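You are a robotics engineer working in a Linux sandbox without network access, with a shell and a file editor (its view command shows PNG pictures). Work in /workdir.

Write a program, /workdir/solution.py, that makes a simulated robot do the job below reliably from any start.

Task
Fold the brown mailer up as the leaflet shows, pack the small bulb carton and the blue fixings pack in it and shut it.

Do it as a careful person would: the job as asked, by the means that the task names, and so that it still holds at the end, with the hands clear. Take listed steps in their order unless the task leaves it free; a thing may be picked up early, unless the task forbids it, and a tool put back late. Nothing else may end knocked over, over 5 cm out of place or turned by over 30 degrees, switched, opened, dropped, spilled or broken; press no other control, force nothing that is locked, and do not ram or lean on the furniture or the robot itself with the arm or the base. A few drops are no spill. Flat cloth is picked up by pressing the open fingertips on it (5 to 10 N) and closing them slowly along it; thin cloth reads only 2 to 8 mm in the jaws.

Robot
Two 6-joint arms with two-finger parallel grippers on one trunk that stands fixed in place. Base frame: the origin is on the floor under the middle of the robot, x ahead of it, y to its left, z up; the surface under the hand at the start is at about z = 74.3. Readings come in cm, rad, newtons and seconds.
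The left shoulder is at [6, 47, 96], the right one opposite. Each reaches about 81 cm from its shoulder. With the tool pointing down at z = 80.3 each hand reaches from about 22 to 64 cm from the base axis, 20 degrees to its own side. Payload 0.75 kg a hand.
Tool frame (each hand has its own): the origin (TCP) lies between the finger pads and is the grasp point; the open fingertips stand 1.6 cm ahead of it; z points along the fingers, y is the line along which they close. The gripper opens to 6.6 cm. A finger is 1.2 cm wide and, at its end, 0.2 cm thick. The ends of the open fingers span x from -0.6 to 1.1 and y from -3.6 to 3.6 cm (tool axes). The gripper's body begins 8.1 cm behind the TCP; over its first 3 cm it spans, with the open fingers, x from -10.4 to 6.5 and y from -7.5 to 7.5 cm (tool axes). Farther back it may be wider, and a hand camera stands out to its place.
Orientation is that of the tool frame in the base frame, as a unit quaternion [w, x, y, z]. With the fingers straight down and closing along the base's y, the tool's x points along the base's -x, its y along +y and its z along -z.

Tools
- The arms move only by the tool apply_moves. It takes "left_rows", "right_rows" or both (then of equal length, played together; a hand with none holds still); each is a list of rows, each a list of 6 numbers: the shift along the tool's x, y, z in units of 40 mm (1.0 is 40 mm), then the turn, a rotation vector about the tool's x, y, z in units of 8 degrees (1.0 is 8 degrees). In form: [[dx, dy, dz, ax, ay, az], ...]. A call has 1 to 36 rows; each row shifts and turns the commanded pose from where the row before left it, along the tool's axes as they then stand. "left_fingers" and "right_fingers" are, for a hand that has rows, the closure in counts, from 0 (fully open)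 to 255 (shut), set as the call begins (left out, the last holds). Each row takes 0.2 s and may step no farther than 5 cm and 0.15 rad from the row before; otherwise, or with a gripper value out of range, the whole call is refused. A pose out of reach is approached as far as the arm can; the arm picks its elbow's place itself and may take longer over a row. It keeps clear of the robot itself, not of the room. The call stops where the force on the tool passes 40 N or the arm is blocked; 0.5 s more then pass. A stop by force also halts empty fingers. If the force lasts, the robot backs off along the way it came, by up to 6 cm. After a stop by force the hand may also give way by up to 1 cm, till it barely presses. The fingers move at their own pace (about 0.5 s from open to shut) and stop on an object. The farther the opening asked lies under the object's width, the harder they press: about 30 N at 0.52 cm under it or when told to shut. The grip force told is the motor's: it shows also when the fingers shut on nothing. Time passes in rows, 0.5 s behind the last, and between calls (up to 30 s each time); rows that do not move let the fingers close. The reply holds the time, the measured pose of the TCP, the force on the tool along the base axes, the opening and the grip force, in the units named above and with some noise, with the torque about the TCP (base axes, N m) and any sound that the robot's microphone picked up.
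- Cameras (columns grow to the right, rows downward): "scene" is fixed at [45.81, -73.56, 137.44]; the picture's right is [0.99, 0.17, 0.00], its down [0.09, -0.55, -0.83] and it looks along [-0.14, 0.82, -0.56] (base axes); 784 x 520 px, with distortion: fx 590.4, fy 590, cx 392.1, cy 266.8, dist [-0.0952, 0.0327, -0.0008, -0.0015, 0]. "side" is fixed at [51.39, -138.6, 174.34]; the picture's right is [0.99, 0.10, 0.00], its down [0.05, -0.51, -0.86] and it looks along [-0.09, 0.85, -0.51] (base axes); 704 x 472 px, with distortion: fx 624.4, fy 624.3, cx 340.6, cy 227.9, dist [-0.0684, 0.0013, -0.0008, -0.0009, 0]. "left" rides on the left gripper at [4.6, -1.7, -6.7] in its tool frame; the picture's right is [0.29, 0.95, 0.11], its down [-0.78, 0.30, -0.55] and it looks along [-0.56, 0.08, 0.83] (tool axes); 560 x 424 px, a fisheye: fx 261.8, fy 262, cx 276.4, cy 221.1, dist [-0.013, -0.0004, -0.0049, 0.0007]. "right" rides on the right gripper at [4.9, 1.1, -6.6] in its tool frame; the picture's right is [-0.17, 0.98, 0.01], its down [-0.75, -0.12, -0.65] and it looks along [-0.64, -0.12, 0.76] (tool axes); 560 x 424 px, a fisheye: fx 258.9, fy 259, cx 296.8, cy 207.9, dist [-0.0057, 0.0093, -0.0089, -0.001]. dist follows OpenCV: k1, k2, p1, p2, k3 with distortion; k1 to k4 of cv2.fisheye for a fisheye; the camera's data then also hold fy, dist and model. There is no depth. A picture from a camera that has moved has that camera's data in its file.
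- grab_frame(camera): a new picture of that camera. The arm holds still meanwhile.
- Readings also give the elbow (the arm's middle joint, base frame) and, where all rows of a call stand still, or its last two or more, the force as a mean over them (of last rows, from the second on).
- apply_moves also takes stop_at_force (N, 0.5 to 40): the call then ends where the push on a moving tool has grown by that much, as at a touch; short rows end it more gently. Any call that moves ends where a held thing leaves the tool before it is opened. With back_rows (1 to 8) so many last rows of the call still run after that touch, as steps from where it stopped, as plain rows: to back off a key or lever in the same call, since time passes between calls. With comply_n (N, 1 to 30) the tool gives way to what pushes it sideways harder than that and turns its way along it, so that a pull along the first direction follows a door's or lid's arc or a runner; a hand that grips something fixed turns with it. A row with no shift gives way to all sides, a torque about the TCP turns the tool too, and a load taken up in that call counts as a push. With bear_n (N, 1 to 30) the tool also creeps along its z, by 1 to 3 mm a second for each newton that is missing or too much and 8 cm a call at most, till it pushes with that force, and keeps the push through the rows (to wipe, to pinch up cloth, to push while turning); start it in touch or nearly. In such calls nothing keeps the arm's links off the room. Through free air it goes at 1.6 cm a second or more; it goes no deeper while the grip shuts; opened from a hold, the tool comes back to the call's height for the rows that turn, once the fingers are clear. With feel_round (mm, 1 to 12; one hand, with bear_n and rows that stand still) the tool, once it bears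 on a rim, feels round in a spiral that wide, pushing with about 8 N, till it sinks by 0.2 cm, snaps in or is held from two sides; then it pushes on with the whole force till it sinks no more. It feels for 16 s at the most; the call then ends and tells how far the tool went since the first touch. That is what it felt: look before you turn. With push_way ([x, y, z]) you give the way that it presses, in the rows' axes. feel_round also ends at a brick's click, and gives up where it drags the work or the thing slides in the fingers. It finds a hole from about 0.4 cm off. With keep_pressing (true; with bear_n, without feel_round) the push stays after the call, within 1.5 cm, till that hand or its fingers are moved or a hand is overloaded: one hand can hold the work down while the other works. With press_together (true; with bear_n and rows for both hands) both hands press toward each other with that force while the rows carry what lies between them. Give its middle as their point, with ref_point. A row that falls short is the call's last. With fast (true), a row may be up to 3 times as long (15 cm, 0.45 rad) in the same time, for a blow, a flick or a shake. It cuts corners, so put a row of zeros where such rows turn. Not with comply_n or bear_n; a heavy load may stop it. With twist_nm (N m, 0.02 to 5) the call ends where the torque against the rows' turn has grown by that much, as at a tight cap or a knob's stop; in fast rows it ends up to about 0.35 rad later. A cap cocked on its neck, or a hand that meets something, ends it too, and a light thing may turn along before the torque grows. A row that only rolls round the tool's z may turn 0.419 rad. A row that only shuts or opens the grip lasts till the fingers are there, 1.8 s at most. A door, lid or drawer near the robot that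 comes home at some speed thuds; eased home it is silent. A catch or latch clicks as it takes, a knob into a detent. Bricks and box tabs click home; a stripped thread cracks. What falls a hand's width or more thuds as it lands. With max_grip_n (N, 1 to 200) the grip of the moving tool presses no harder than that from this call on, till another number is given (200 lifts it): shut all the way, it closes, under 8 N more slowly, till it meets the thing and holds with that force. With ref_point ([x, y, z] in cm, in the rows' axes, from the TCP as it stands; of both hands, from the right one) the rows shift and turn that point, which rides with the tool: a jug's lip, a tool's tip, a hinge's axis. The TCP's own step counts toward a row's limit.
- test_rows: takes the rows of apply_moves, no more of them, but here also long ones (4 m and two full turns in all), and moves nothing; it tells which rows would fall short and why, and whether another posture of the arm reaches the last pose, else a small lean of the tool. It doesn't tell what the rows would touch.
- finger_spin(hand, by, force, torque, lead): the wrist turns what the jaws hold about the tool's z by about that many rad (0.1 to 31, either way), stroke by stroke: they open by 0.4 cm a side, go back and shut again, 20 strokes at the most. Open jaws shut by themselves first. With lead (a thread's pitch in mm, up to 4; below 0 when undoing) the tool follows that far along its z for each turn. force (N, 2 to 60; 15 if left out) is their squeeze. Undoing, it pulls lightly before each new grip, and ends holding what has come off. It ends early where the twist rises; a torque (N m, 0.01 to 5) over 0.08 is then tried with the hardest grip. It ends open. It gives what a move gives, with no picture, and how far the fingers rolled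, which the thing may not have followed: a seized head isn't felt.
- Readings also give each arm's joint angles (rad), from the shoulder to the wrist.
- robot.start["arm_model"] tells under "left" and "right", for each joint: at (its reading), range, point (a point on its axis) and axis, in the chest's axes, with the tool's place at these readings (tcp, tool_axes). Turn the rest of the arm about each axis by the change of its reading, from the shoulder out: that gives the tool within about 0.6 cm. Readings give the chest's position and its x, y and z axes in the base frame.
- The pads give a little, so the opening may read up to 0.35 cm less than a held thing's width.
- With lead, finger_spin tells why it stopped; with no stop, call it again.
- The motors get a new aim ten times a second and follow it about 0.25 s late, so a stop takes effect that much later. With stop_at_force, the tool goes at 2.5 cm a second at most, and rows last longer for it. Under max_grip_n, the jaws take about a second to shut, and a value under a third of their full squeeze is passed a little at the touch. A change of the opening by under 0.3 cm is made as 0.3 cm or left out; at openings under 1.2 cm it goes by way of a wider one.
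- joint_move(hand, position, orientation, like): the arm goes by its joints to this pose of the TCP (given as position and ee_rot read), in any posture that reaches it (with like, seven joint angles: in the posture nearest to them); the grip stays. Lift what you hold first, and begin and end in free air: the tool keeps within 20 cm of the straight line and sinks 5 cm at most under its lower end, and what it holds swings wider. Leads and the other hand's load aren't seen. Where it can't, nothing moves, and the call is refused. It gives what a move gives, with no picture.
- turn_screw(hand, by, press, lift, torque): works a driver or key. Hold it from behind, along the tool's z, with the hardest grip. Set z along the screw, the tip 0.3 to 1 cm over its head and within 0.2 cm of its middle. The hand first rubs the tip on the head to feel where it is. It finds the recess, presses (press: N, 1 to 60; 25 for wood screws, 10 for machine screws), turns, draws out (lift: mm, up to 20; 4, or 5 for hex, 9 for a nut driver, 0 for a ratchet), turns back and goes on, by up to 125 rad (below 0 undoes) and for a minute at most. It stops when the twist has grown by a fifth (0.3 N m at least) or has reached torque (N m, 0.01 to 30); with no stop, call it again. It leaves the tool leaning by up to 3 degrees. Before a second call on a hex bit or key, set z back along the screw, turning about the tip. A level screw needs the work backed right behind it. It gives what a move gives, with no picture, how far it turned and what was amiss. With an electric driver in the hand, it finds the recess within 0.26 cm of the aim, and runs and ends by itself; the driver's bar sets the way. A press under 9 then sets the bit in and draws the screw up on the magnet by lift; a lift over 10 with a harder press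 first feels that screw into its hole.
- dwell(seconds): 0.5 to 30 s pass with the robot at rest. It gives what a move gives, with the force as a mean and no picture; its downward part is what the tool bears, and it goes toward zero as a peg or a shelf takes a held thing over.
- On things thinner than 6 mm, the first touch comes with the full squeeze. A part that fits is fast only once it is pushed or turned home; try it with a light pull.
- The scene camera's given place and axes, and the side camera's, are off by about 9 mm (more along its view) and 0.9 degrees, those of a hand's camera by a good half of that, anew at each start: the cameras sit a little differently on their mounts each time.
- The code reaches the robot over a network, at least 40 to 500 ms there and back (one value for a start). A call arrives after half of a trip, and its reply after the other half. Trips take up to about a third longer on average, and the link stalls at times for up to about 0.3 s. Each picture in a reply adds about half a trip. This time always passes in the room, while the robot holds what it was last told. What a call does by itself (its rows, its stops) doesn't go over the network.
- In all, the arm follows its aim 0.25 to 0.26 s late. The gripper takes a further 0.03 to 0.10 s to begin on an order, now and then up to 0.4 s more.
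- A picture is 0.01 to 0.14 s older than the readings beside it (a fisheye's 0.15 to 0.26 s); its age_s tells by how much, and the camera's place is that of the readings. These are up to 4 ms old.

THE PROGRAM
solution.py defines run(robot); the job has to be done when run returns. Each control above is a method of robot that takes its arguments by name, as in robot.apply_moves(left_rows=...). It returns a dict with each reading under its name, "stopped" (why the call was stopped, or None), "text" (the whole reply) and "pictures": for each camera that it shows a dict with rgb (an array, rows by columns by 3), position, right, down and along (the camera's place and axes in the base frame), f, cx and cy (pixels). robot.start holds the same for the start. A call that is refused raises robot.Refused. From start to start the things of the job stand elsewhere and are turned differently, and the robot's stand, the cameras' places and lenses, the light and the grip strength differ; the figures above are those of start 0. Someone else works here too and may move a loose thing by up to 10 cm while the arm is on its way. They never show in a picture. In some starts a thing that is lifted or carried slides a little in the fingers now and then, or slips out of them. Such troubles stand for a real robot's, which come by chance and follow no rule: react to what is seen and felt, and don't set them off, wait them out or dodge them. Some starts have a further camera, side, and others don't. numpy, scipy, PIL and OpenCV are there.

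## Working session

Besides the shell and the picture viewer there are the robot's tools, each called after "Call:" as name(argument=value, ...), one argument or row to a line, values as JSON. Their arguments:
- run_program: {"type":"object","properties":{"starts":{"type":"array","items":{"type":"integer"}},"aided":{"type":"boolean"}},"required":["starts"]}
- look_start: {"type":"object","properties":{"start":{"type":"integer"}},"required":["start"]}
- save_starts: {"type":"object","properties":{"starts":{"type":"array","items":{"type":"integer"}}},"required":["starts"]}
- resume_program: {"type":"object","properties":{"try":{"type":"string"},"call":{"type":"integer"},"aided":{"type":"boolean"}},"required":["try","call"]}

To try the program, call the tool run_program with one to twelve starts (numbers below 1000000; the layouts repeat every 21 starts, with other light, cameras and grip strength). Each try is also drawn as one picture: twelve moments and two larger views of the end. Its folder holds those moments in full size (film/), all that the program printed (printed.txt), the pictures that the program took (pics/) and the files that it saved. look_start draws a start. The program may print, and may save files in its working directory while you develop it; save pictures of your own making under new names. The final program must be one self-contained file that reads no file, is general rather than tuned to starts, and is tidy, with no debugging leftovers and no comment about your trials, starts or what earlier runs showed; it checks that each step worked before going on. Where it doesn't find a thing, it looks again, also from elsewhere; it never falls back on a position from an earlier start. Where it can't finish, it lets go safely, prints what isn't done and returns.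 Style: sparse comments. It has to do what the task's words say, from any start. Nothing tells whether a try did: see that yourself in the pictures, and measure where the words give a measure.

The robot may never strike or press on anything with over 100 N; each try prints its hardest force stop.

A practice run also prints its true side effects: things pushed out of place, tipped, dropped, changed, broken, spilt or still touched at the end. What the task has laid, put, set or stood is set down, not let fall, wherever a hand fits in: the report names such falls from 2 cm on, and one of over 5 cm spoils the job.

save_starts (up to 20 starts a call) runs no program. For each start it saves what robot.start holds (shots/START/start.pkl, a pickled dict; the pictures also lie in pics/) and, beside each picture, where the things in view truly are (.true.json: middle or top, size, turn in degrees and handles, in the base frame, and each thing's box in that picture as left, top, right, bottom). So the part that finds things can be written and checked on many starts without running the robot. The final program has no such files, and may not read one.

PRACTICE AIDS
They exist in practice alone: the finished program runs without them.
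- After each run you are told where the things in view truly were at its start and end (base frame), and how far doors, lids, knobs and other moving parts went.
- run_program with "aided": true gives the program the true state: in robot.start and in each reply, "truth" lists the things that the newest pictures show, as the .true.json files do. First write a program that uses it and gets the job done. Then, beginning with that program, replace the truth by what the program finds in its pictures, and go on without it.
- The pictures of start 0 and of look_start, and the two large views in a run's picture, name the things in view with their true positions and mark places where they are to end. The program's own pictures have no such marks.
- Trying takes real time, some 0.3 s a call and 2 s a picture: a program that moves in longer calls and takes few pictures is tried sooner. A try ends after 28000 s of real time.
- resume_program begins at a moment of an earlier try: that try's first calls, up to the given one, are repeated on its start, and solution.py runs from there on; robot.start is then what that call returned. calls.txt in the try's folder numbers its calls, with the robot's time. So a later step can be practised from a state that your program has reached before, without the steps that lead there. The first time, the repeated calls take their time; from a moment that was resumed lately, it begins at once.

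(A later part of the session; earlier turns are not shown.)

View /workdir/tmp/a.png

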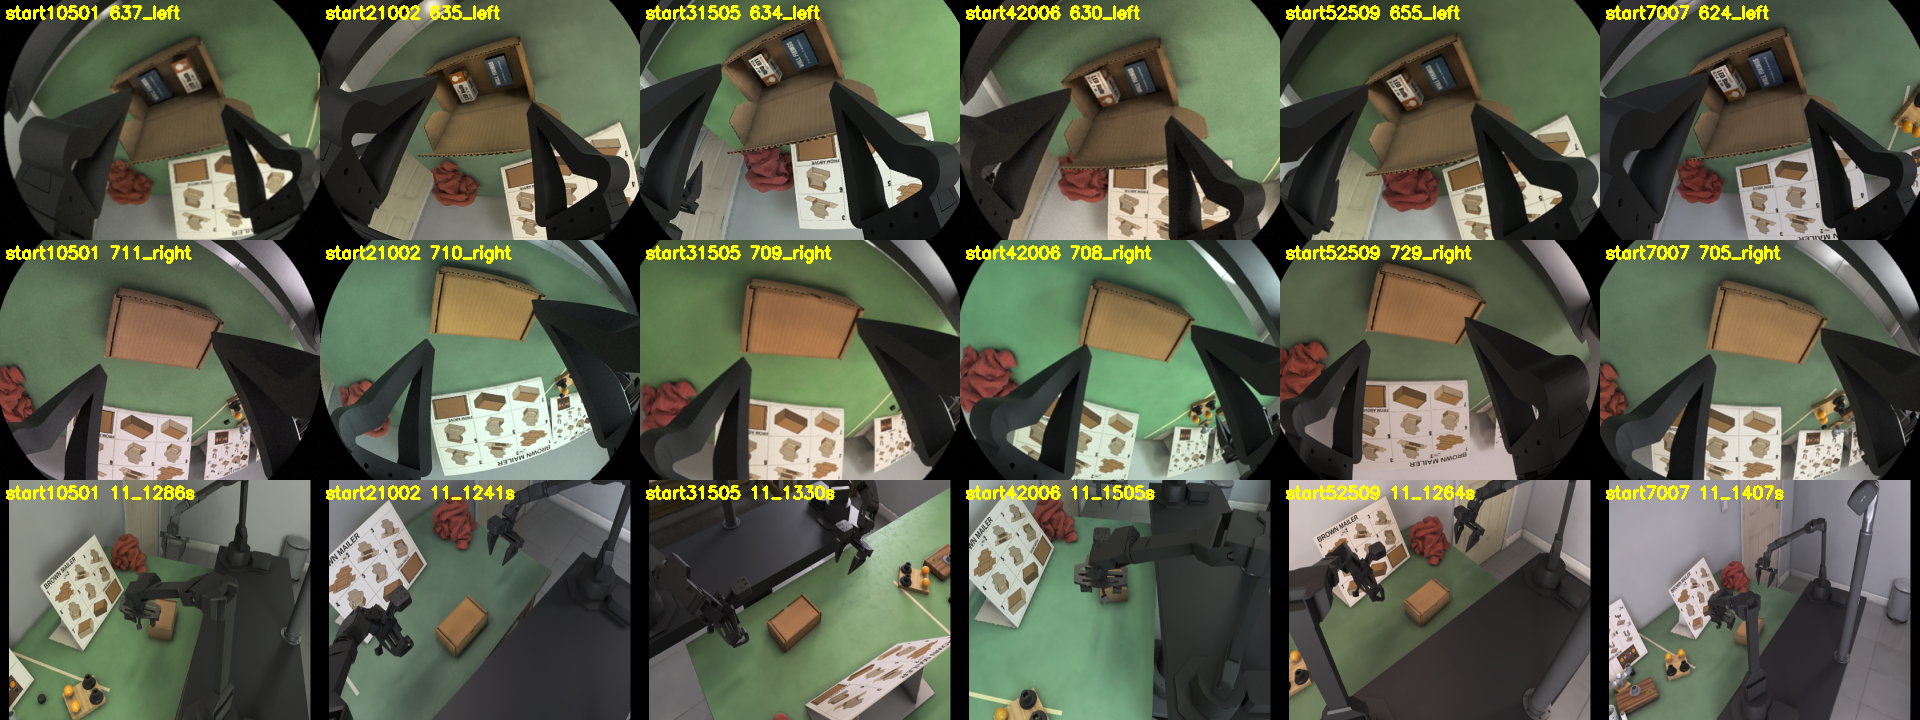

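```bash
cd /workdir && cmp solution.py tmp/solution_071.py && echo same && wc -l solution.py && grep -n "open(\|pickle\|truth\|np.load\|imread\|imwrite" solution.py; python3 -m py_compile solution.py && echo ok
```

```text
same
1755 solution.py
ok
```

Call:
run_program(
  starts=[63000,73511,84013,94515,105016,115518],
)

```text
start 63000: the program ran to its end; ended at 1314 s after 669 calls; force stops 0; side effects: none; picture: runs/072_start63000/film.png
truly, at the start (base frame, cm): brown mailer middle [37.2, 3.2, 74.5], turned -48.0 degrees; small bulb carton middle [38.0, -24.3, 75.9], turned -74.0 degrees; brown mailer inside top [37.5, 3.4, 74.6], turned -48.0 degrees; blue fixings pack middle [30.0, 40.4, 75.2], turned -111.0 degrees; brown mailer left back ear middle [35.7, 17.1, 74.5], turned to 0.0 degrees (shut 90.0, open 0.0); brown mailer left lid wing middle [42.7, 21.9, 74.5], turned to 0.0 degrees (shut 90.0, open 0.0); brown mailer left wall top middle [26.9, 14.8, 74.5], turned to 0.0 degrees (shut 90.0, open 0.0); brown mailer left outer wall middle [29.0, 12.3, 74.5], turned to -0.0 degrees (shut 90.0, open 0.0); brown mailer left inner wall middle [24.8, 17.1, 74.5], turned to 0.0 degrees (shut 90.0, open 0.0); brown mailer right front ear middle [38.6, -10.7, 74.5], turned to -0.0 degrees (shut 90.0, open 0.0); brown mailer front wall middle [31.0, -2.3, 74.5], turned to 0.0 degrees (shut 90.0, open 0.0); brown mailer back wall middle [43.4, 8.7, 74.5], turned to -0.0 degrees (shut 90.0, open 0.0); brown mailer lid middle [49.5, 14.1, 74.5], turned to -0.0 degrees (shut 90.0, open 0.0); brown mailer right outer wall middle [45.3, -6.0, 74.5], turned to -0.0 degrees (shut 90.0, open 0.0); brown mailer right wall top middle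 [47.5, -8.4, 74.5], turned to 0.0 degrees (shut 90.0, open 0.0); brown mailer left front ear middle [23.5, 6.3, 74.5], turned to -0.0 degrees (shut 90.0, open 0.0)
truly, at the end (base frame, cm): brown mailer middle [36.3, 0.7, 74.5], turned -84.0 degrees; small bulb carton middle [36.9, -3.3, 76.2], turned 6.0 degrees; brown mailer inside top [36.7, 0.7, 74.6], turned -84.0 degrees; blue fixings pack middle [36.3, 4.1, 75.5], turned 5.0 degrees; brown mailer left wall top middle [35.3, 9.6, 80.3], turned to 83.8 degrees (shut 90.0, open 0.0); brown mailer right wall top middle [37.2, -8.3, 80.3], turned to 80.1 degrees (shut 90.0, open 0.0); brown mailer left back ear middle [38.3, 10.0, 77.2], turned to 89.5 degrees (shut 90.0, open 0.0); brown mailer left outer wall middle [35.3, 10.0, 77.4], turned to 89.5 degrees (shut 90.0, open 0.0); brown mailer right outer wall middle [37.3, -8.6, 77.4], turned to 89.6 degrees (shut 90.0, open 0.0); brown mailer left inner wall middle [35.3, 9.3, 77.5], turned to 95.4 degrees (shut 90.0, open 0.0); brown mailer left lid wing middle [35.5, 8.7, 77.9], turned to 94.9 degrees (shut 90.0, open 0.0); brown mailer right inner wall middle [37.2, -7.9, 77.5], turned to 99.1 degrees (shut 90.0, open 0.0); brown mailer right lid wing middle [37.2, -7.3, 77.9], turned to 94.5 degrees (shut 90.0, open 0.0); brown mailer right front ear middle [34.2, -8.6, 77.3], turned to 89.5 degrees (shut 90.0, open 0.0); brown mailer right back ear middle [40.2, -8.0, 77.2], turned to 89.5 degrees (shut 90.0, open 0.0); brown mailer left front ear middle [32.2, 9.3, 77.3], turned to 89.5 degrees (shut 90.0, open 0.0)
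truly, parts that move: brown mailer left back ear turns from 90 (shut) to 0 (open) degrees: 0 at the start, -24 to 150.1 on the way, 89.5 at the end; brown mailer left lid wing turns from 90 (shut) to 0 (open) degrees: 0 at the start, 0 to 164.9 on the way, 94.9 at the end; brown mailer left wall top turns from 90 (shut) to 0 (open) degrees: 0 at the start, -0.1 to 98.8 on the way, 83.8 at the end; brown mailer left outer wall turns from 90 (shut) to 0 (open) degrees: -0 at the start, -0.1 to 90.4 on the way, 89.5 at the end; brown mailer left inner wall turns from 90 (shut) to 0 (open) degrees: 0 at the start, 0 to 106.4 on the way, 95.4 at the end; brown mailer right front ear turns from 90 (shut) to 0 (open) degrees: -0 at the start, -18.2 to 151.9 on the way, 89.5 at the end; brown mailer front wall turns from 90 (shut) to 0 (open) degrees: 0 at the start, 0 to 144.6 on the way, 89.4 at the end; brown mailer back wall turns from 90 (shut) to 0 (open) degrees: -0 at the start, -0 to 146.1 on the way, 91.1 at the end
The mailer is folded, packed and shut.

start 73511: the program ran to its end; ended at 1432 s after 630 calls; force stops 0; side effects: none; picture: runs/072_start73511/film.png
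truly, at the start (base frame, cm): brown mailer middle [30.1, -8.8, 73.3], turned -118.0 degrees; small bulb carton middle [27.6, -40.5, 74.7], turned -124.0 degrees; brown mailer inside top [30.4, -9.0, 73.4], turned -118.0 degrees; blue fixings pack middle [28.1, 16.6, 74.0], turned -138.0 degrees; brown mailer left outer wall middle [35.8, 2.0, 73.3], turned to -0.0 degrees (shut 90.0, open 0.0); brown mailer left wall top middle [37.4, 4.9, 73.3], turned to 0.0 degrees (shut 90.0, open 0.0); brown mailer left inner wall middle [38.9, 7.7, 73.3], turned to 0.0 degrees (shut 90.0, open 0.0); brown mailer left front ear middle [28.2, 5.1, 73.3], turned to -0.0 degrees (shut 90.0, open 0.0); brown mailer left back ear middle [42.6, -2.6, 73.3], turned to 0.0 degrees (shut 90.0, open 0.0); brown mailer right back ear middle [31.9, -22.7, 73.3], turned to 0.0 degrees (shut 90.0, open 0.0); brown mailer right lid wing middle [39.8, -25.7, 73.3], turned to 0.0 degrees (shut 90.0, open 0.0); brown mailer front wall middle [22.8, -4.9, 73.3], turned to 0.0 degrees (shut 90.0, open 0.0); brown mailer back wall middle [37.4, -12.7, 73.3], turned to -0.0 degrees (shut 90.0, open 0.0); brown mailer right outer wall middle [24.3, -19.6, 73.3], turned to -0.0 degrees (shut 90.0, open 0.0); brown mailer right wall top middle [22.8, -22.5, 73.3], turned to 0.0 degrees (shut 90.0, open 0.0); brown mailer right inner wall middle [21.3, -25.3, 73.3], turned to 0.0 degrees (shut 90.0, open 0.0)
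truly, at the end (base frame, cm): brown mailer middle [36.4, 0.3, 73.3], turned -85.0 degrees; small bulb carton middle [37.1, -3.7, 75.0], turned 4.0 degrees; brown mailer inside top [36.8, 0.4, 73.4], turned -85.0 degrees; blue fixings pack middle [37.0, 4.2, 74.3], turned 2.0 degrees; brown mailer right wall top middle [37.2, -8.6, 79.2], turned to 79.9 degrees (shut 90.0, open 0.0); brown mailer left wall top middle [35.6, 9.3, 79.2], turned to 81.8 degrees (shut 90.0, open 0.0); brown mailer right outer wall middle [37.2, -9.0, 76.2], turned to 89.6 degrees (shut 90.0, open 0.0); brown mailer left outer wall middle [35.6, 9.7, 76.2], turned to 89.6 degrees (shut 90.0, open 0.0); brown mailer left back ear middle [38.6, 9.6, 76.0], turned to 89.5 degrees (shut 90.0, open 0.0); brown mailer right inner wall middle [37.2, -8.3, 76.4], turned to 99.3 degrees (shut 90.0, open 0.0); brown mailer right lid wing middle [37.2, -7.6, 76.8], turned to 96.1 degrees (shut 90.0, open 0.0); brown mailer left inner wall middle [35.7, 9.0, 76.3], turned to 97.4 degrees (shut 90.0, open 0.0); brown mailer left lid wing middle [35.8, 8.4, 76.8], turned to 93.0 degrees (shut 90.0, open 0.0); brown mailer right back ear middle [40.2, -8.4, 76.0], turned to 89.5 degrees (shut 90.0, open 0.0); brown mailer left front ear middle [32.6, 9.1, 76.1], turned to 89.5 degrees (shut 90.0, open 0.0); brown mailer lid middle [36.5, 0.4, 78.9], turned to 91.5 degrees (shut 90.0, open 0.0)
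truly, parts that move: brown mailer left outer wall turns from 90 (shut) to 0 (open) degrees: -0 at the start, -0.1 to 90.5 on the way, 89.6 at the end; brown mailer left wall top turns from 90 (shut) to 0 (open) degrees: 0 at the start, -0.2 to 99.1 on the way, 81.8 at the end; brown mailer left inner wall turns from 90 (shut) to 0 (open) degrees: 0 at the start, 0 to 103.7 on the way, 97.4 at the end; brown mailer left front ear turns from 90 (shut) to 0 (open) degrees: -0 at the start, -19 to 158.6 on the way, 89.5 at the end; brown mailer left back ear turns from 90 (shut) to 0 (open) degrees: 0 at the start, -27.8 to 155.8 on the way, 89.5 at the end; brown mailer right back ear turns from 90 (shut) to 0 (open) degrees: 0 at the start, -27.8 to 152.3 on the way, 89.5 at the end; brown mailer right lid wing turns from 90 (shut) to 0 (open) degrees: 0 at the start, 0 to 166 on the way, 96.1 at the end; brown mailer front wall turns from 90 (shut) to 0 (open) degrees: 0 at the start, 0 to 144.8 on the way, 89.4 at the end
The mailer is folded, packed and shut.

start 84013: the program ran to its end; ended at 1422 s after 680 calls; force stops 0; side effects: none; picture: runs/072_start84013/film.png
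truly, at the start (base frame, cm): brown mailer middle [40.1, -15.9, 73.7], turned -113.0 degrees; small bulb carton middle [39.7, -43.0, 75.1], turned -37.0 degrees; brown mailer inside top [40.4, -16.0, 73.8], turned -113.0 degrees; blue fixings pack middle [41.2, 19.9, 74.4], turned -65.0 degrees; brown mailer right wall top middle [34.0, -30.1, 73.7], turned to 0.0 degrees (shut 90.0, open 0.0); brown mailer right inner wall middle [32.8, -33.0, 73.7], turned to 0.0 degrees (shut 90.0, open 0.0); brown mailer right outer wall middle [35.3, -27.1, 73.7], turned to -0.0 degrees (shut 90.0, open 0.0); brown mailer right back ear middle [43.1, -29.5, 73.7], turned to 0.0 degrees (shut 90.0, open 0.0); brown mailer left front ear middle [37.0, -2.2, 73.7], turned to -0.0 degrees (shut 90.0, open 0.0); brown mailer right front ear middle [28.1, -23.1, 73.7], turned to -0.0 degrees (shut 90.0, open 0.0); brown mailer right lid wing middle [51.2, -31.8, 73.7], turned to 0.0 degrees (shut 90.0, open 0.0); brown mailer left wall top middle [46.1, -1.6, 73.7], turned to 0.0 degrees (shut 90.0, open 0.0); brown mailer left outer wall middle [44.9, -4.6, 73.7], turned to -0.0 degrees (shut 90.0, open 0.0); brown mailer left inner wall middle [47.4, 1.3, 73.7], turned to 0.0 degrees (shut 90.0, open 0.0); brown mailer back wall middle [47.7, -19.1, 73.7], turned to -0.0 degrees (shut 90.0, open 0.0); brown mailer front wall middle [32.5, -12.6, 73.7], turned to 0.0 degrees (shut 90.0, open 0.0)
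truly, at the end (base frame, cm): brown mailer middle [36.6, -0.1, 73.7], turned -85.0 degrees; small bulb carton middle [37.4, -4.3, 75.4], turned -175.0 degrees; brown mailer inside top [37.0, -0.1, 73.8], turned -85.0 degrees; blue fixings pack middle [37.1, 3.3, 74.7], turned -177.0 degrees; brown mailer right wall top middle [37.4, -9.1, 79.6], turned to 80.6 degrees (shut 90.0, open 0.0); brown mailer left wall top middle [35.8, 8.9, 79.5], turned to 83.8 degrees (shut 90.0, open 0.0); brown mailer right outer wall middle [37.5, -9.4, 76.6], turned to 89.6 degrees (shut 90.0, open 0.0); brown mailer left back ear middle [38.8, 9.1, 76.4], turned to 89.5 degrees (shut 90.0, open 0.0); brown mailer left outer wall middle [35.8, 9.2, 76.6], turned to 89.5 degrees (shut 90.0, open 0.0); brown mailer right inner wall middle [37.4, -8.7, 76.8], turned to 98.6 degrees (shut 90.0, open 0.0); brown mailer right lid wing middle [37.4, -8.0, 77.2], turned to 96.1 degrees (shut 90.0, open 0.0); brown mailer left inner wall middle [35.9, 8.5, 76.7], turned to 95.4 degrees (shut 90.0, open 0.0); brown mailer right front ear middle [34.4, -9.4, 76.5], turned to 89.5 degrees (shut 90.0, open 0.0); brown mailer left lid wing middle [36.0, 7.8, 77.2], turned to 96.4 degrees (shut 90.0, open 0.0); brown mailer right back ear middle [40.4, -8.8, 76.4], turned to 89.5 degrees (shut 90.0, open 0.0); brown mailer left front ear middle [32.8, 8.6, 76.5], turned to 89.5 degrees (shut 90.0, open 0.0)
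truly, parts that move: brown mailer right wall top turns from 90 (shut) to 0 (open) degrees: 0 at the start, 0 to 98.8 on the way, 80.6 at the end; brown mailer right inner wall turns from 90 (shut) to 0 (open) degrees: 0 at the start, 0 to 106.9 on the way, 98.6 at the end; brown mailer right outer wall turns from 90 (shut) to 0 (open) degrees: -0 at the start, -0.1 to 90.5 on the way, 89.6 at the end; brown mailer right back ear turns from 90 (shut) to 0 (open) degrees: 0 at the start, -23.1 to 155.6 on the way, 89.5 at the end; brown mailer left front ear turns from 90 (shut) to 0 (open) degrees: -0 at the start, -20.8 to 157.9 on the way, 89.5 at the end; brown mailer right front ear turns from 90 (shut) to 0 (open) degrees: -0 at the start, -20.8 to 156.9 on the way, 89.5 at the end; brown mailer right lid wing turns from 90 (shut) to 0 (open) degrees: 0 at the start, 0 to 168.6 on the way, 96.1 at the end; brown mailer left wall top turns from 90 (shut) to 0 (open) degrees: 0 at the start, 0 to 98.9 on the way, 83.8 at the end
The mailer is folded, packed and shut.

start 94515: the program ran to its end; ended at 1271 s after 644 calls; force stops 0; side effects: none; picture: runs/072_start94515/film.png
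truly, at the start (base frame, cm): brown mailer middle [29.0, -9.9, 74.9], turned -103.0 degrees; small bulb carton middle [33.2, -43.1, 76.3], turned -105.0 degrees; brown mailer inside top [29.4, -10.0, 75.0], turned -103.0 degrees; blue fixings pack middle [31.3, 19.4, 75.7], turned -66.0 degrees; brown mailer left outer wall middle [31.7, 2.0, 74.9], turned to -0.0 degrees (shut 90.0, open 0.0); brown mailer left front ear middle [23.6, 2.9, 74.9], turned to -0.0 degrees (shut 90.0, open 0.0); brown mailer left wall top middle [32.5, 5.2, 74.9], turned to 0.0 degrees (shut 90.0, open 0.0); brown mailer left inner wall middle [33.2, 8.3, 74.9], turned to 0.0 degrees (shut 90.0, open 0.0); brown mailer left back ear middle [39.5, -0.7, 74.9], turned to 0.0 degrees (shut 90.0, open 0.0); brown mailer front wall middle [21.0, -8.1, 74.9], turned to 0.0 degrees (shut 90.0, open 0.0); brown mailer back wall middle [37.2, -11.8, 74.9], turned to -0.0 degrees (shut 90.0, open 0.0); brown mailer right lid wing middle [42.9, -23.7, 74.9], turned to 0.0 degrees (shut 90.0, open 0.0); brown mailer left lid wing middle [47.4, -3.5, 74.9], turned to 0.0 degrees (shut 90.0, open 0.0); brown mailer right back ear middle [34.5, -22.8, 74.9], turned to 0.0 degrees (shut 90.0, open 0.0); brown mailer lid middle [45.1, -13.6, 74.9], turned to -0.0 degrees (shut 90.0, open 0.0); brown mailer right front ear middle [18.6, -19.2, 74.9], turned to -0.0 degrees (shut 90.0, open 0.0)
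truly, at the end (base frame, cm): brown mailer middle [35.6, 0.6, 74.9], turned -84.0 degrees; small bulb carton middle [36.6, -3.2, 76.6], turned 4.0 degrees; brown mailer inside top [36.0, 0.7, 75.0], turned -84.0 degrees; blue fixings pack middle [35.8, 4.4, 76.0], turned -175.0 degrees; brown mailer right wall top middle [36.5, -8.4, 80.7], turned to 80.4 degrees (shut 90.0, open 0.0); brown mailer left wall top middle [34.7, 9.6, 80.7], turned to 84.1 degrees (shut 90.0, open 0.0); brown mailer right outer wall middle [36.5, -8.7, 77.8], turned to 89.6 degrees (shut 90.0, open 0.0); brown mailer right inner wall middle [36.4, -8.0, 77.9], turned to 98.7 degrees (shut 90.0, open 0.0); brown mailer right lid wing middle [36.5, -7.3, 78.3], turned to 95.6 degrees (shut 90.0, open 0.0); brown mailer left outer wall middle [34.7, 9.9, 77.8], turned to 89.5 degrees (shut 90.0, open 0.0); brown mailer left back ear middle [37.7, 9.9, 77.6], turned to 89.5 degrees (shut 90.0, open 0.0); brown mailer right front ear middle [33.4, -8.7, 77.7], turned to 89.5 degrees (shut 90.0, open 0.0); brown mailer right back ear middle [39.4, -8.1, 77.6], turned to 89.5 degrees (shut 90.0, open 0.0); brown mailer left inner wall middle [34.7, 9.2, 77.9], turned to 95.1 degrees (shut 90.0, open 0.0); brown mailer left lid wing middle [34.9, 8.6, 78.3], turned to 94.2 degrees (shut 90.0, open 0.0); brown mailer left front ear middle [31.7, 9.3, 77.7], turned to 89.5 degrees (shut 90.0, open 0.0)
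truly, parts that move: brown mailer left outer wall turns from 90 (shut) to 0 (open) degrees: -0 at the start, -0.1 to 90.5 on the way, 89.5 at the end; brown mailer left front ear turns from 90 (shut) to 0 (open) degrees: -0 at the start, -18.3 to 155.3 on the way, 89.5 at the end; brown mailer left wall top turns from 90 (shut) to 0 (open) degrees: 0 at the start, -0.1 to 99.1 on the way, 84.1 at the end; brown mailer left inner wall turns from 90 (shut) to 0 (open) degrees: 0 at the start, 0 to 106.7 on the way, 95.1 at the end; brown mailer left back ear turns from 90 (shut) to 0 (open) degrees: 0 at the start, -28.7 to 153.8 on the way, 89.5 at the end; brown mailer front wall turns from 90 (shut) to 0 (open) degrees: 0 at the start, 0 to 144.6 on the way, 89.4 at the end; brown mailer back wall turns from 90 (shut) to 0 (open) degrees: -0 at the start, -0 to 144.8 on the way, 91.1 at the end; brown mailer right lid wing turns from 90 (shut) to 0 (open) degrees: 0 at the start, 0 to 166 on the way, 95.6 at the end
The mailer is folded, packed and shut.

start 105016: the program ran to its end; ended at 1510 s after 680 calls; force stops 0; side effects: none; picture: runs/072_start105016/film.png
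truly, at the start (base frame, cm): brown mailer middle [36.9, 1.2, 74.7], turned -121.0 degrees; small bulb carton middle [30.5, -33.1, 76.1], turned -113.0 degrees; brown mailer inside top [37.2, 1.0, 74.9], turned -121.0 degrees; blue fixings pack middle [32.7, 27.4, 75.5], turned -53.0 degrees; brown mailer right wall top middle [29.0, -12.1, 74.7], turned to 0.0 degrees (shut 90.0, open 0.0); brown mailer right outer wall middle [30.6, -9.4, 74.7], turned to -0.0 degrees (shut 90.0, open 0.0); brown mailer right back ear middle [38.1, -12.8, 74.7], turned to 0.0 degrees (shut 90.0, open 0.0); brown mailer right inner wall middle [27.4, -14.9, 74.7], turned to 0.0 degrees (shut 90.0, open 0.0); brown mailer left front ear middle [35.6, 15.1, 74.7], turned to -0.0 degrees (shut 90.0, open 0.0); brown mailer right front ear middle [24.1, -4.4, 74.7], turned to -0.0 degrees (shut 90.0, open 0.0); brown mailer right lid wing middle [45.8, -16.1, 74.7], turned to 0.0 degrees (shut 90.0, open 0.0); brown mailer front wall middle [29.8, 5.4, 74.7], turned to 0.0 degrees (shut 90.0, open 0.0); brown mailer back wall middle [44.0, -3.1, 74.7], turned to -0.0 degrees (shut 90.0, open 0.0); brown mailer left outer wall middle [43.1, 11.7, 74.7], turned to -0.0 degrees (shut 90.0, open 0.0); brown mailer left wall top middle [44.8, 14.5, 74.7], turned to 0.0 degrees (shut 90.0, open 0.0); brown mailer left inner wall middle [46.4, 17.2, 74.7], turned to 0.0 degrees (shut 90.0, open 0.0)
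truly, at the end (base frame, cm): brown mailer middle [36.7, 0.3, 74.7], turned -86.0 degrees; small bulb carton middle [37.3, -3.8, 76.4], turned 3.0 degrees; brown mailer inside top [37.1, 0.4, 74.9], turned -86.0 degrees; blue fixings pack middle [37.2, 3.9, 75.8], turned -176.0 degrees; brown mailer left wall top middle [36.0, 9.3, 80.6], turned to 83.2 degrees (shut 90.0, open 0.0); brown mailer right wall top middle [37.4, -8.7, 80.6], turned to 79.9 degrees (shut 90.0, open 0.0); brown mailer left outer wall middle [36.0, 9.7, 77.6], turned to 89.6 degrees (shut 90.0, open 0.0); brown mailer left back ear middle [39.0, 9.5, 77.4], turned to 89.5 degrees (shut 90.0, open 0.0); brown mailer right outer wall middle [37.4, -9.0, 77.6], turned to 89.6 degrees (shut 90.0, open 0.0); brown mailer left inner wall middle [36.0, 8.9, 77.8], turned to 96.1 degrees (shut 90.0, open 0.0); brown mailer left lid wing middle [36.2, 8.3, 78.2], turned to 95.7 degrees (shut 90.0, open 0.0); brown mailer right inner wall middle [37.4, -8.3, 77.8], turned to 99.2 degrees (shut 90.0, open 0.0); brown mailer right lid wing middle [37.4, -7.6, 78.2], turned to 96.1 degrees (shut 90.0, open 0.0); brown mailer right front ear middle [34.3, -8.9, 77.5], turned to 89.5 degrees (shut 90.0, open 0.0); brown mailer right back ear middle [40.4, -8.4, 77.4], turned to 89.5 degrees (shut 90.0, open 0.0); brown mailer left front ear middle [32.9, 9.1, 77.5], turned to 89.5 degrees (shut 90.0, open 0.0)
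truly, parts that move: brown mailer right wall top turns from 90 (shut) to 0 (open) degrees: 0 at the start, 0 to 99.1 on the way, 79.9 at the end; brown mailer right outer wall turns from 90 (shut) to 0 (open) degrees: -0 at the start, -0.1 to 90.5 on the way, 89.6 at the end; brown mailer right back ear turns from 90 (shut) to 0 (open) degrees: 0 at the start, -19.9 to 152.1 on the way, 89.5 at the end; brown mailer right inner wall turns from 90 (shut) to 0 (open) degrees: 0 at the start, 0 to 104.9 on the way, 99.2 at the end; brown mailer left front ear turns from 90 (shut) to 0 (open) degrees: -0 at the start, -20.9 to 163.7 on the way, 89.5 at the end; brown mailer right front ear turns from 90 (shut) to 0 (open) degrees: -0 at the start, -20.9 to 153.9 on the way, 89.5 at the end; brown mailer right lid wing turns from 90 (shut) to 0 (open) degrees: 0 at the start, 0 to 166 on the way, 96.1 at the end; brown mailer front wall turns from 90 (shut) to 0 (open) degrees: 0 at the start, 0 to 145.6 on the way, 89.4 at the end
The mailer is folded, packed and shut.

start 115518: the program ran to its end; ended at 1413 s after 690 calls; force stops 0; side effects: none; picture: runs/072_start115518/film.png
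truly, at the start (base frame, cm): brown mailer middle [38.1, 1.8, 74.5], turned -121.0 degrees; small bulb carton middle [35.0, -38.1, 75.9], turned -108.0 degrees; brown mailer inside top [38.5, 1.6, 74.7], turned -121.0 degrees; blue fixings pack middle [34.7, 27.7, 75.3], turned -113.0 degrees; brown mailer left front ear middle [36.9, 15.8, 74.5], turned to -0.0 degrees (shut 90.0, open 0.0); brown mailer left outer wall middle [44.4, 12.4, 74.5], turned to -0.0 degrees (shut 90.0, open 0.0); brown mailer left wall top middle [46.0, 15.1, 74.5], turned to 0.0 degrees (shut 90.0, open 0.0); brown mailer left inner wall middle [47.7, 17.9, 74.5], turned to 0.0 degrees (shut 90.0, open 0.0); brown mailer front wall middle [31.0, 6.0, 74.5], turned to 0.0 degrees (shut 90.0, open 0.0); brown mailer left back ear middle [51.0, 7.4, 74.5], turned to 0.0 degrees (shut 90.0, open 0.0); brown mailer right wall top middle [30.3, -11.5, 74.5], turned to 0.0 degrees (shut 90.0, open 0.0); brown mailer right outer wall middle [31.9, -8.7, 74.5], turned to -0.0 degrees (shut 90.0, open 0.0); brown mailer back wall middle [45.3, -2.4, 74.5], turned to -0.0 degrees (shut 90.0, open 0.0); brown mailer right inner wall middle [28.6, -14.2, 74.5], turned to 0.0 degrees (shut 90.0, open 0.0); brown mailer right back ear middle [39.4, -12.1, 74.5], turned to 0.0 degrees (shut 90.0, open 0.0); brown mailer right front ear middle [25.3, -3.8, 74.5], turned to -0.0 degrees (shut 90.0, open 0.0)
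truly, at the end (base frame, cm): brown mailer middle [36.6, 0.4, 74.5], turned -82.0 degrees; small bulb carton middle [37.8, -3.9, 76.2], turned 7.0 degrees; brown mailer inside top [37.0, 0.4, 74.7], turned -82.0 degrees; blue fixings pack middle [37.0, 3.8, 75.6], turned -173.0 degrees; brown mailer right wall top middle [37.9, -8.6, 80.4], turned to 80.6 degrees (shut 90.0, open 0.0); brown mailer left wall top middle [35.3, 9.3, 80.4], turned to 84.5 degrees (shut 90.0, open 0.0); brown mailer right outer wall middle [37.9, -8.9, 77.5], turned to 89.6 degrees (shut 90.0, open 0.0); brown mailer left back ear middle [38.3, 9.7, 77.3], turned to 89.5 degrees (shut 90.0, open 0.0); brown mailer left outer wall middle [35.3, 9.6, 77.5], turned to 89.5 degrees (shut 90.0, open 0.0); brown mailer right inner wall middle [37.8, -8.2, 77.6], turned to 98.6 degrees (shut 90.0, open 0.0); brown mailer right front ear middle [34.8, -9.0, 77.3], turned to 89.5 degrees (shut 90.0, open 0.0); brown mailer right lid wing middle [37.8, -7.7, 78.0], turned to 92.5 degrees (shut 90.0, open 0.0); brown mailer left inner wall middle [35.4, 8.9, 77.6], turned to 94.8 degrees (shut 90.0, open 0.0); brown mailer left lid wing middle [35.6, 8.3, 78.0], turned to 96.4 degrees (shut 90.0, open 0.0); brown mailer right back ear middle [40.8, -8.1, 77.3], turned to 89.5 degrees (shut 90.0, open 0.0); brown mailer left front ear middle [32.3, 8.8, 77.3], turned to 89.5 degrees (shut 90.0, open 0.0)
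truly, parts that move: brown mailer left front ear turns from 90 (shut) to 0 (open) degrees: -0 at the start, -30.3 to 155.3 on the way, 89.5 at the end; brown mailer left outer wall turns from 90 (shut) to 0 (open) degrees: -0 at the start, -0.1 to 90.5 on the way, 89.5 at the end; brown mailer left wall top turns from 90 (shut) to 0 (open) degrees: 0 at the start, -0.1 to 98.9 on the way, 84.5 at the end; brown mailer left inner wall turns from 90 (shut) to 0 (open) degrees: 0 at the start, 0 to 108.8 on the way, 94.8 at the end; brown mailer front wall turns from 90 (shut) to 0 (open) degrees: 0 at the start, 0 to 149.1 on the way, 89.3 at the end; brown mailer left back ear turns from 90 (shut) to 0 (open) degrees: 0 at the start, -27.8 to 158 on the way, 89.5 at the end; brown mailer right wall top turns from 90 (shut) to 0 (open) degrees: 0 at the start, -0.1 to 99.2 on the way, 80.6 at the end; brown mailer right outer wall turns from 90 (shut) to 0 (open) degrees: -0 at the start, -0.1 to 90.4 on the way, 89.6 at the end
The mailer is folded, packed and shut.
```

```bash
cd /workdir/dev && cat v_end.py && python3 v_end.py 072; ls ../runs/072_start63000; for d in ../runs/072_*; do echo $d; cat $d/printed.txt; done
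```

```text
from util import *
rows=[]
for d in sorted(glob.glob(f'/workdir/runs/{sys.argv[1]}_*')):
    P=sorted(glob.glob(d+'/pics/*.png'),key=lambda f:int(f.split('/')[-1].split('_')[0]))
    rd=lambda f:cv2.resize(cv2.imread(f)[:,:,::-1],(320,240),interpolation=cv2.INTER_AREA)
    rows.append([label(rd(f),d.split('_')[-1]+' '+f.split('/')[-1][:-4]) for f in (P[-11],P[-2],sorted(glob.glob(d+'/film/*'))[-1])])
save('a',grid([r[k] for k in range(3) for r in rows],len(rows)))
calls.txt
film
film.png
pics
printed.txt
solution.py
../runs/072_start105016
The mailer is folded, packed and shut.
../runs/072_start115518
The mailer is folded, packed and shut.
../runs/072_start63000
The mailer is folded, packed and shut.
../runs/072_start73511
The mailer is folded, packed and shut.
../runs/072_start84013
The mailer is folded, packed and shut.
../runs/072_start94515
The mailer is folded, packed and shut.
```

View /workdir/tmp/a.png

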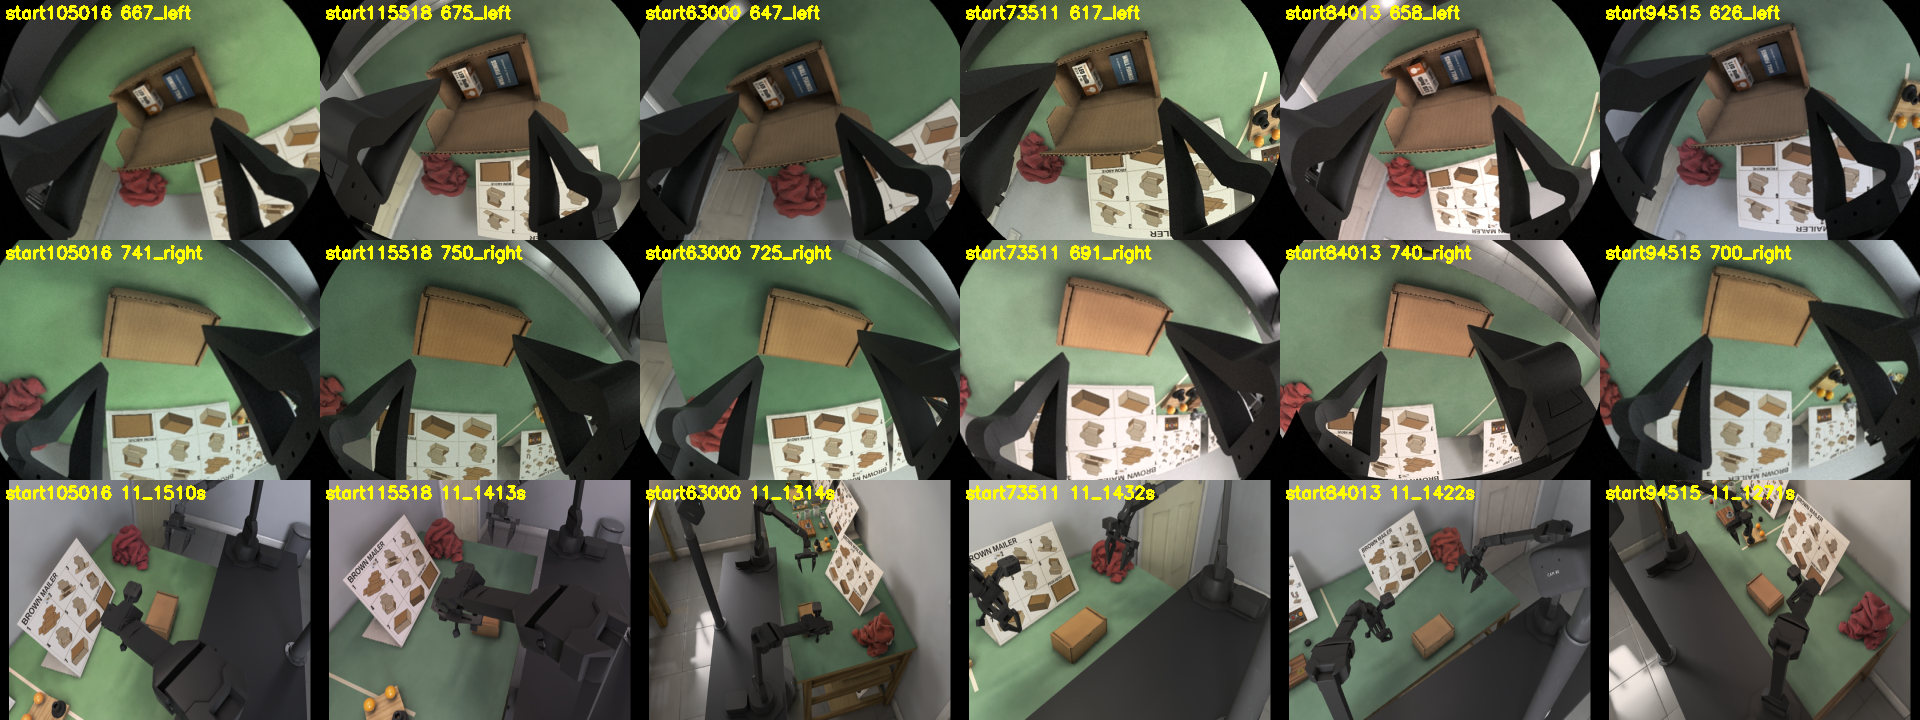

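```bash
cd /workdir && cmp solution.py runs/072_start63000/solution.py && echo "same as tried"; echo "--imports"; grep -n "^import\|^from" solution.py; echo "--prints"; grep -n "print(" solution.py; echo "--comments"; grep -n "#" solution.py; echo "--words"; grep -n -i "trial\|debug\|todo\|aided\|start [0-9]\|run [0-9]" solution.py; echo "--tail"; tail -45 solution.py
```

```text
same as tried
--imports
7:from collections import namedtuple
8:from contextlib import suppress
10:import cv2
11:import numpy as np
12:from scipy.ndimage import map_coordinates
13:from scipy.optimize import least_squares
14:from scipy.spatial.distance import cdist
15:from scipy.spatial.transform import Rotation
--prints
1750:        print(f"Stopped: {trouble}. Not done: {', '.join(name for name, _ in steps)}.")
1755:    print("The mailer is folded, packed and shut." + " Not all four tabs were heard to click." * (job.clicks < 4))
--comments
100:# Arms
258:# The mailer
342:# Seeing
590:# The things to pack
669:# Following the mailer as it is folded
817:# Moving
990:# The job
1004:# Pries: panel, its width, pin inside and along the crease, heading, lean, squeeze, the angle that stays.
1009:# Strokes: panel, opening, finger, last force, seconds held, and rows of angle, point on the blank, attitude.
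--words
748:                for trial in x + step, x - step:
749:                    score = overlap(small, stance(M, trial))
751:                        best, x = score, trial
762:        trials = [stance(M, x + step) for step in np.diag(0.01 * spread)]
769:            moved = picture.project(np.array([carried(T[RIM_PANEL[k]], points[k]) for T in trials]))
--tail
        self.observe("left")
        self.fold_ears("left")
        self.straighten_back("left")
        self.fold_side("left", clicks=2)
        self.clamp_side("left")
        self.unclamp("right")
        self.observe("right")
        self.fold_side("right", clicks=4)
        self.drag("left", self.bench, 0.5)
        self.unclamp("left")
        self.observe("left")
        self.seat_tabs("left", clicks=4)

    def shut_box(self):
        self.clamp_front("left")
        self.until("right", "tuck", 40, self.fold_tuck)
        self.unclamp("left")
        for hand in "right", "left":
            self.until(hand, "wing", 80, self.fold_wing, least=70)
        self.until("right", "lid", 66, self.shut_lid)
        self.press_lid("right")
        self.until("right", "lid", 83, self.press_lid)
        if self.angles["tuck"] < 45:
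            raise Stuck("the tuck is not behind the front wall")


def run(robot):
    job = Job(robot)
    steps = [("laying the mailer ready", job.make_room),
             ("raising the front and back walls", job.raise_walls),
             ("folding the side walls", job.fold_sides),
             ("packing the bulb carton", lambda: job.pack(CARTON)),
             ("packing the fixings pack", lambda: job.pack(PACK)),
             ("shutting the lid", job.shut_box)]
    try:
        while steps:
            steps[0][1]()
            del steps[0]
    except (Stuck, robot.Refused) as trouble:
        print(f"Stopped: {trouble}. Not done: {', '.join(name for name, _ in steps)}.")
        for hand in SIDE:
            with suppress(Stuck, robot.Refused):
                job.withdraw(hand)
        return
    print("The mailer is folded, packed and shut." + " Not all four tabs were heard to click." * (job.clicks < 4))
```

```bash
cd /workdir && for d in runs/*_start19 runs/*_start7007; do echo "== $d"; tail -n 2 $d/printed.txt | cut -c1-300; done
```

```text
== runs/059_start19
Stopped: the front panel does not stay folded. Not done: raising the front and back walls, folding the side walls, packing the bulb carton, packing the fixings pack, shutting the lid.
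== runs/060_start19
== runs/069_start7007
Stopped: the flat mailer was not found. Not done: laying the mailer ready, raising the front and back walls, folding the side walls, packing the bulb carton, packing the fixings pack, shutting the lid.
== runs/070_start7007
== runs/071_start7007
The mailer is folded, packed and shut.
```

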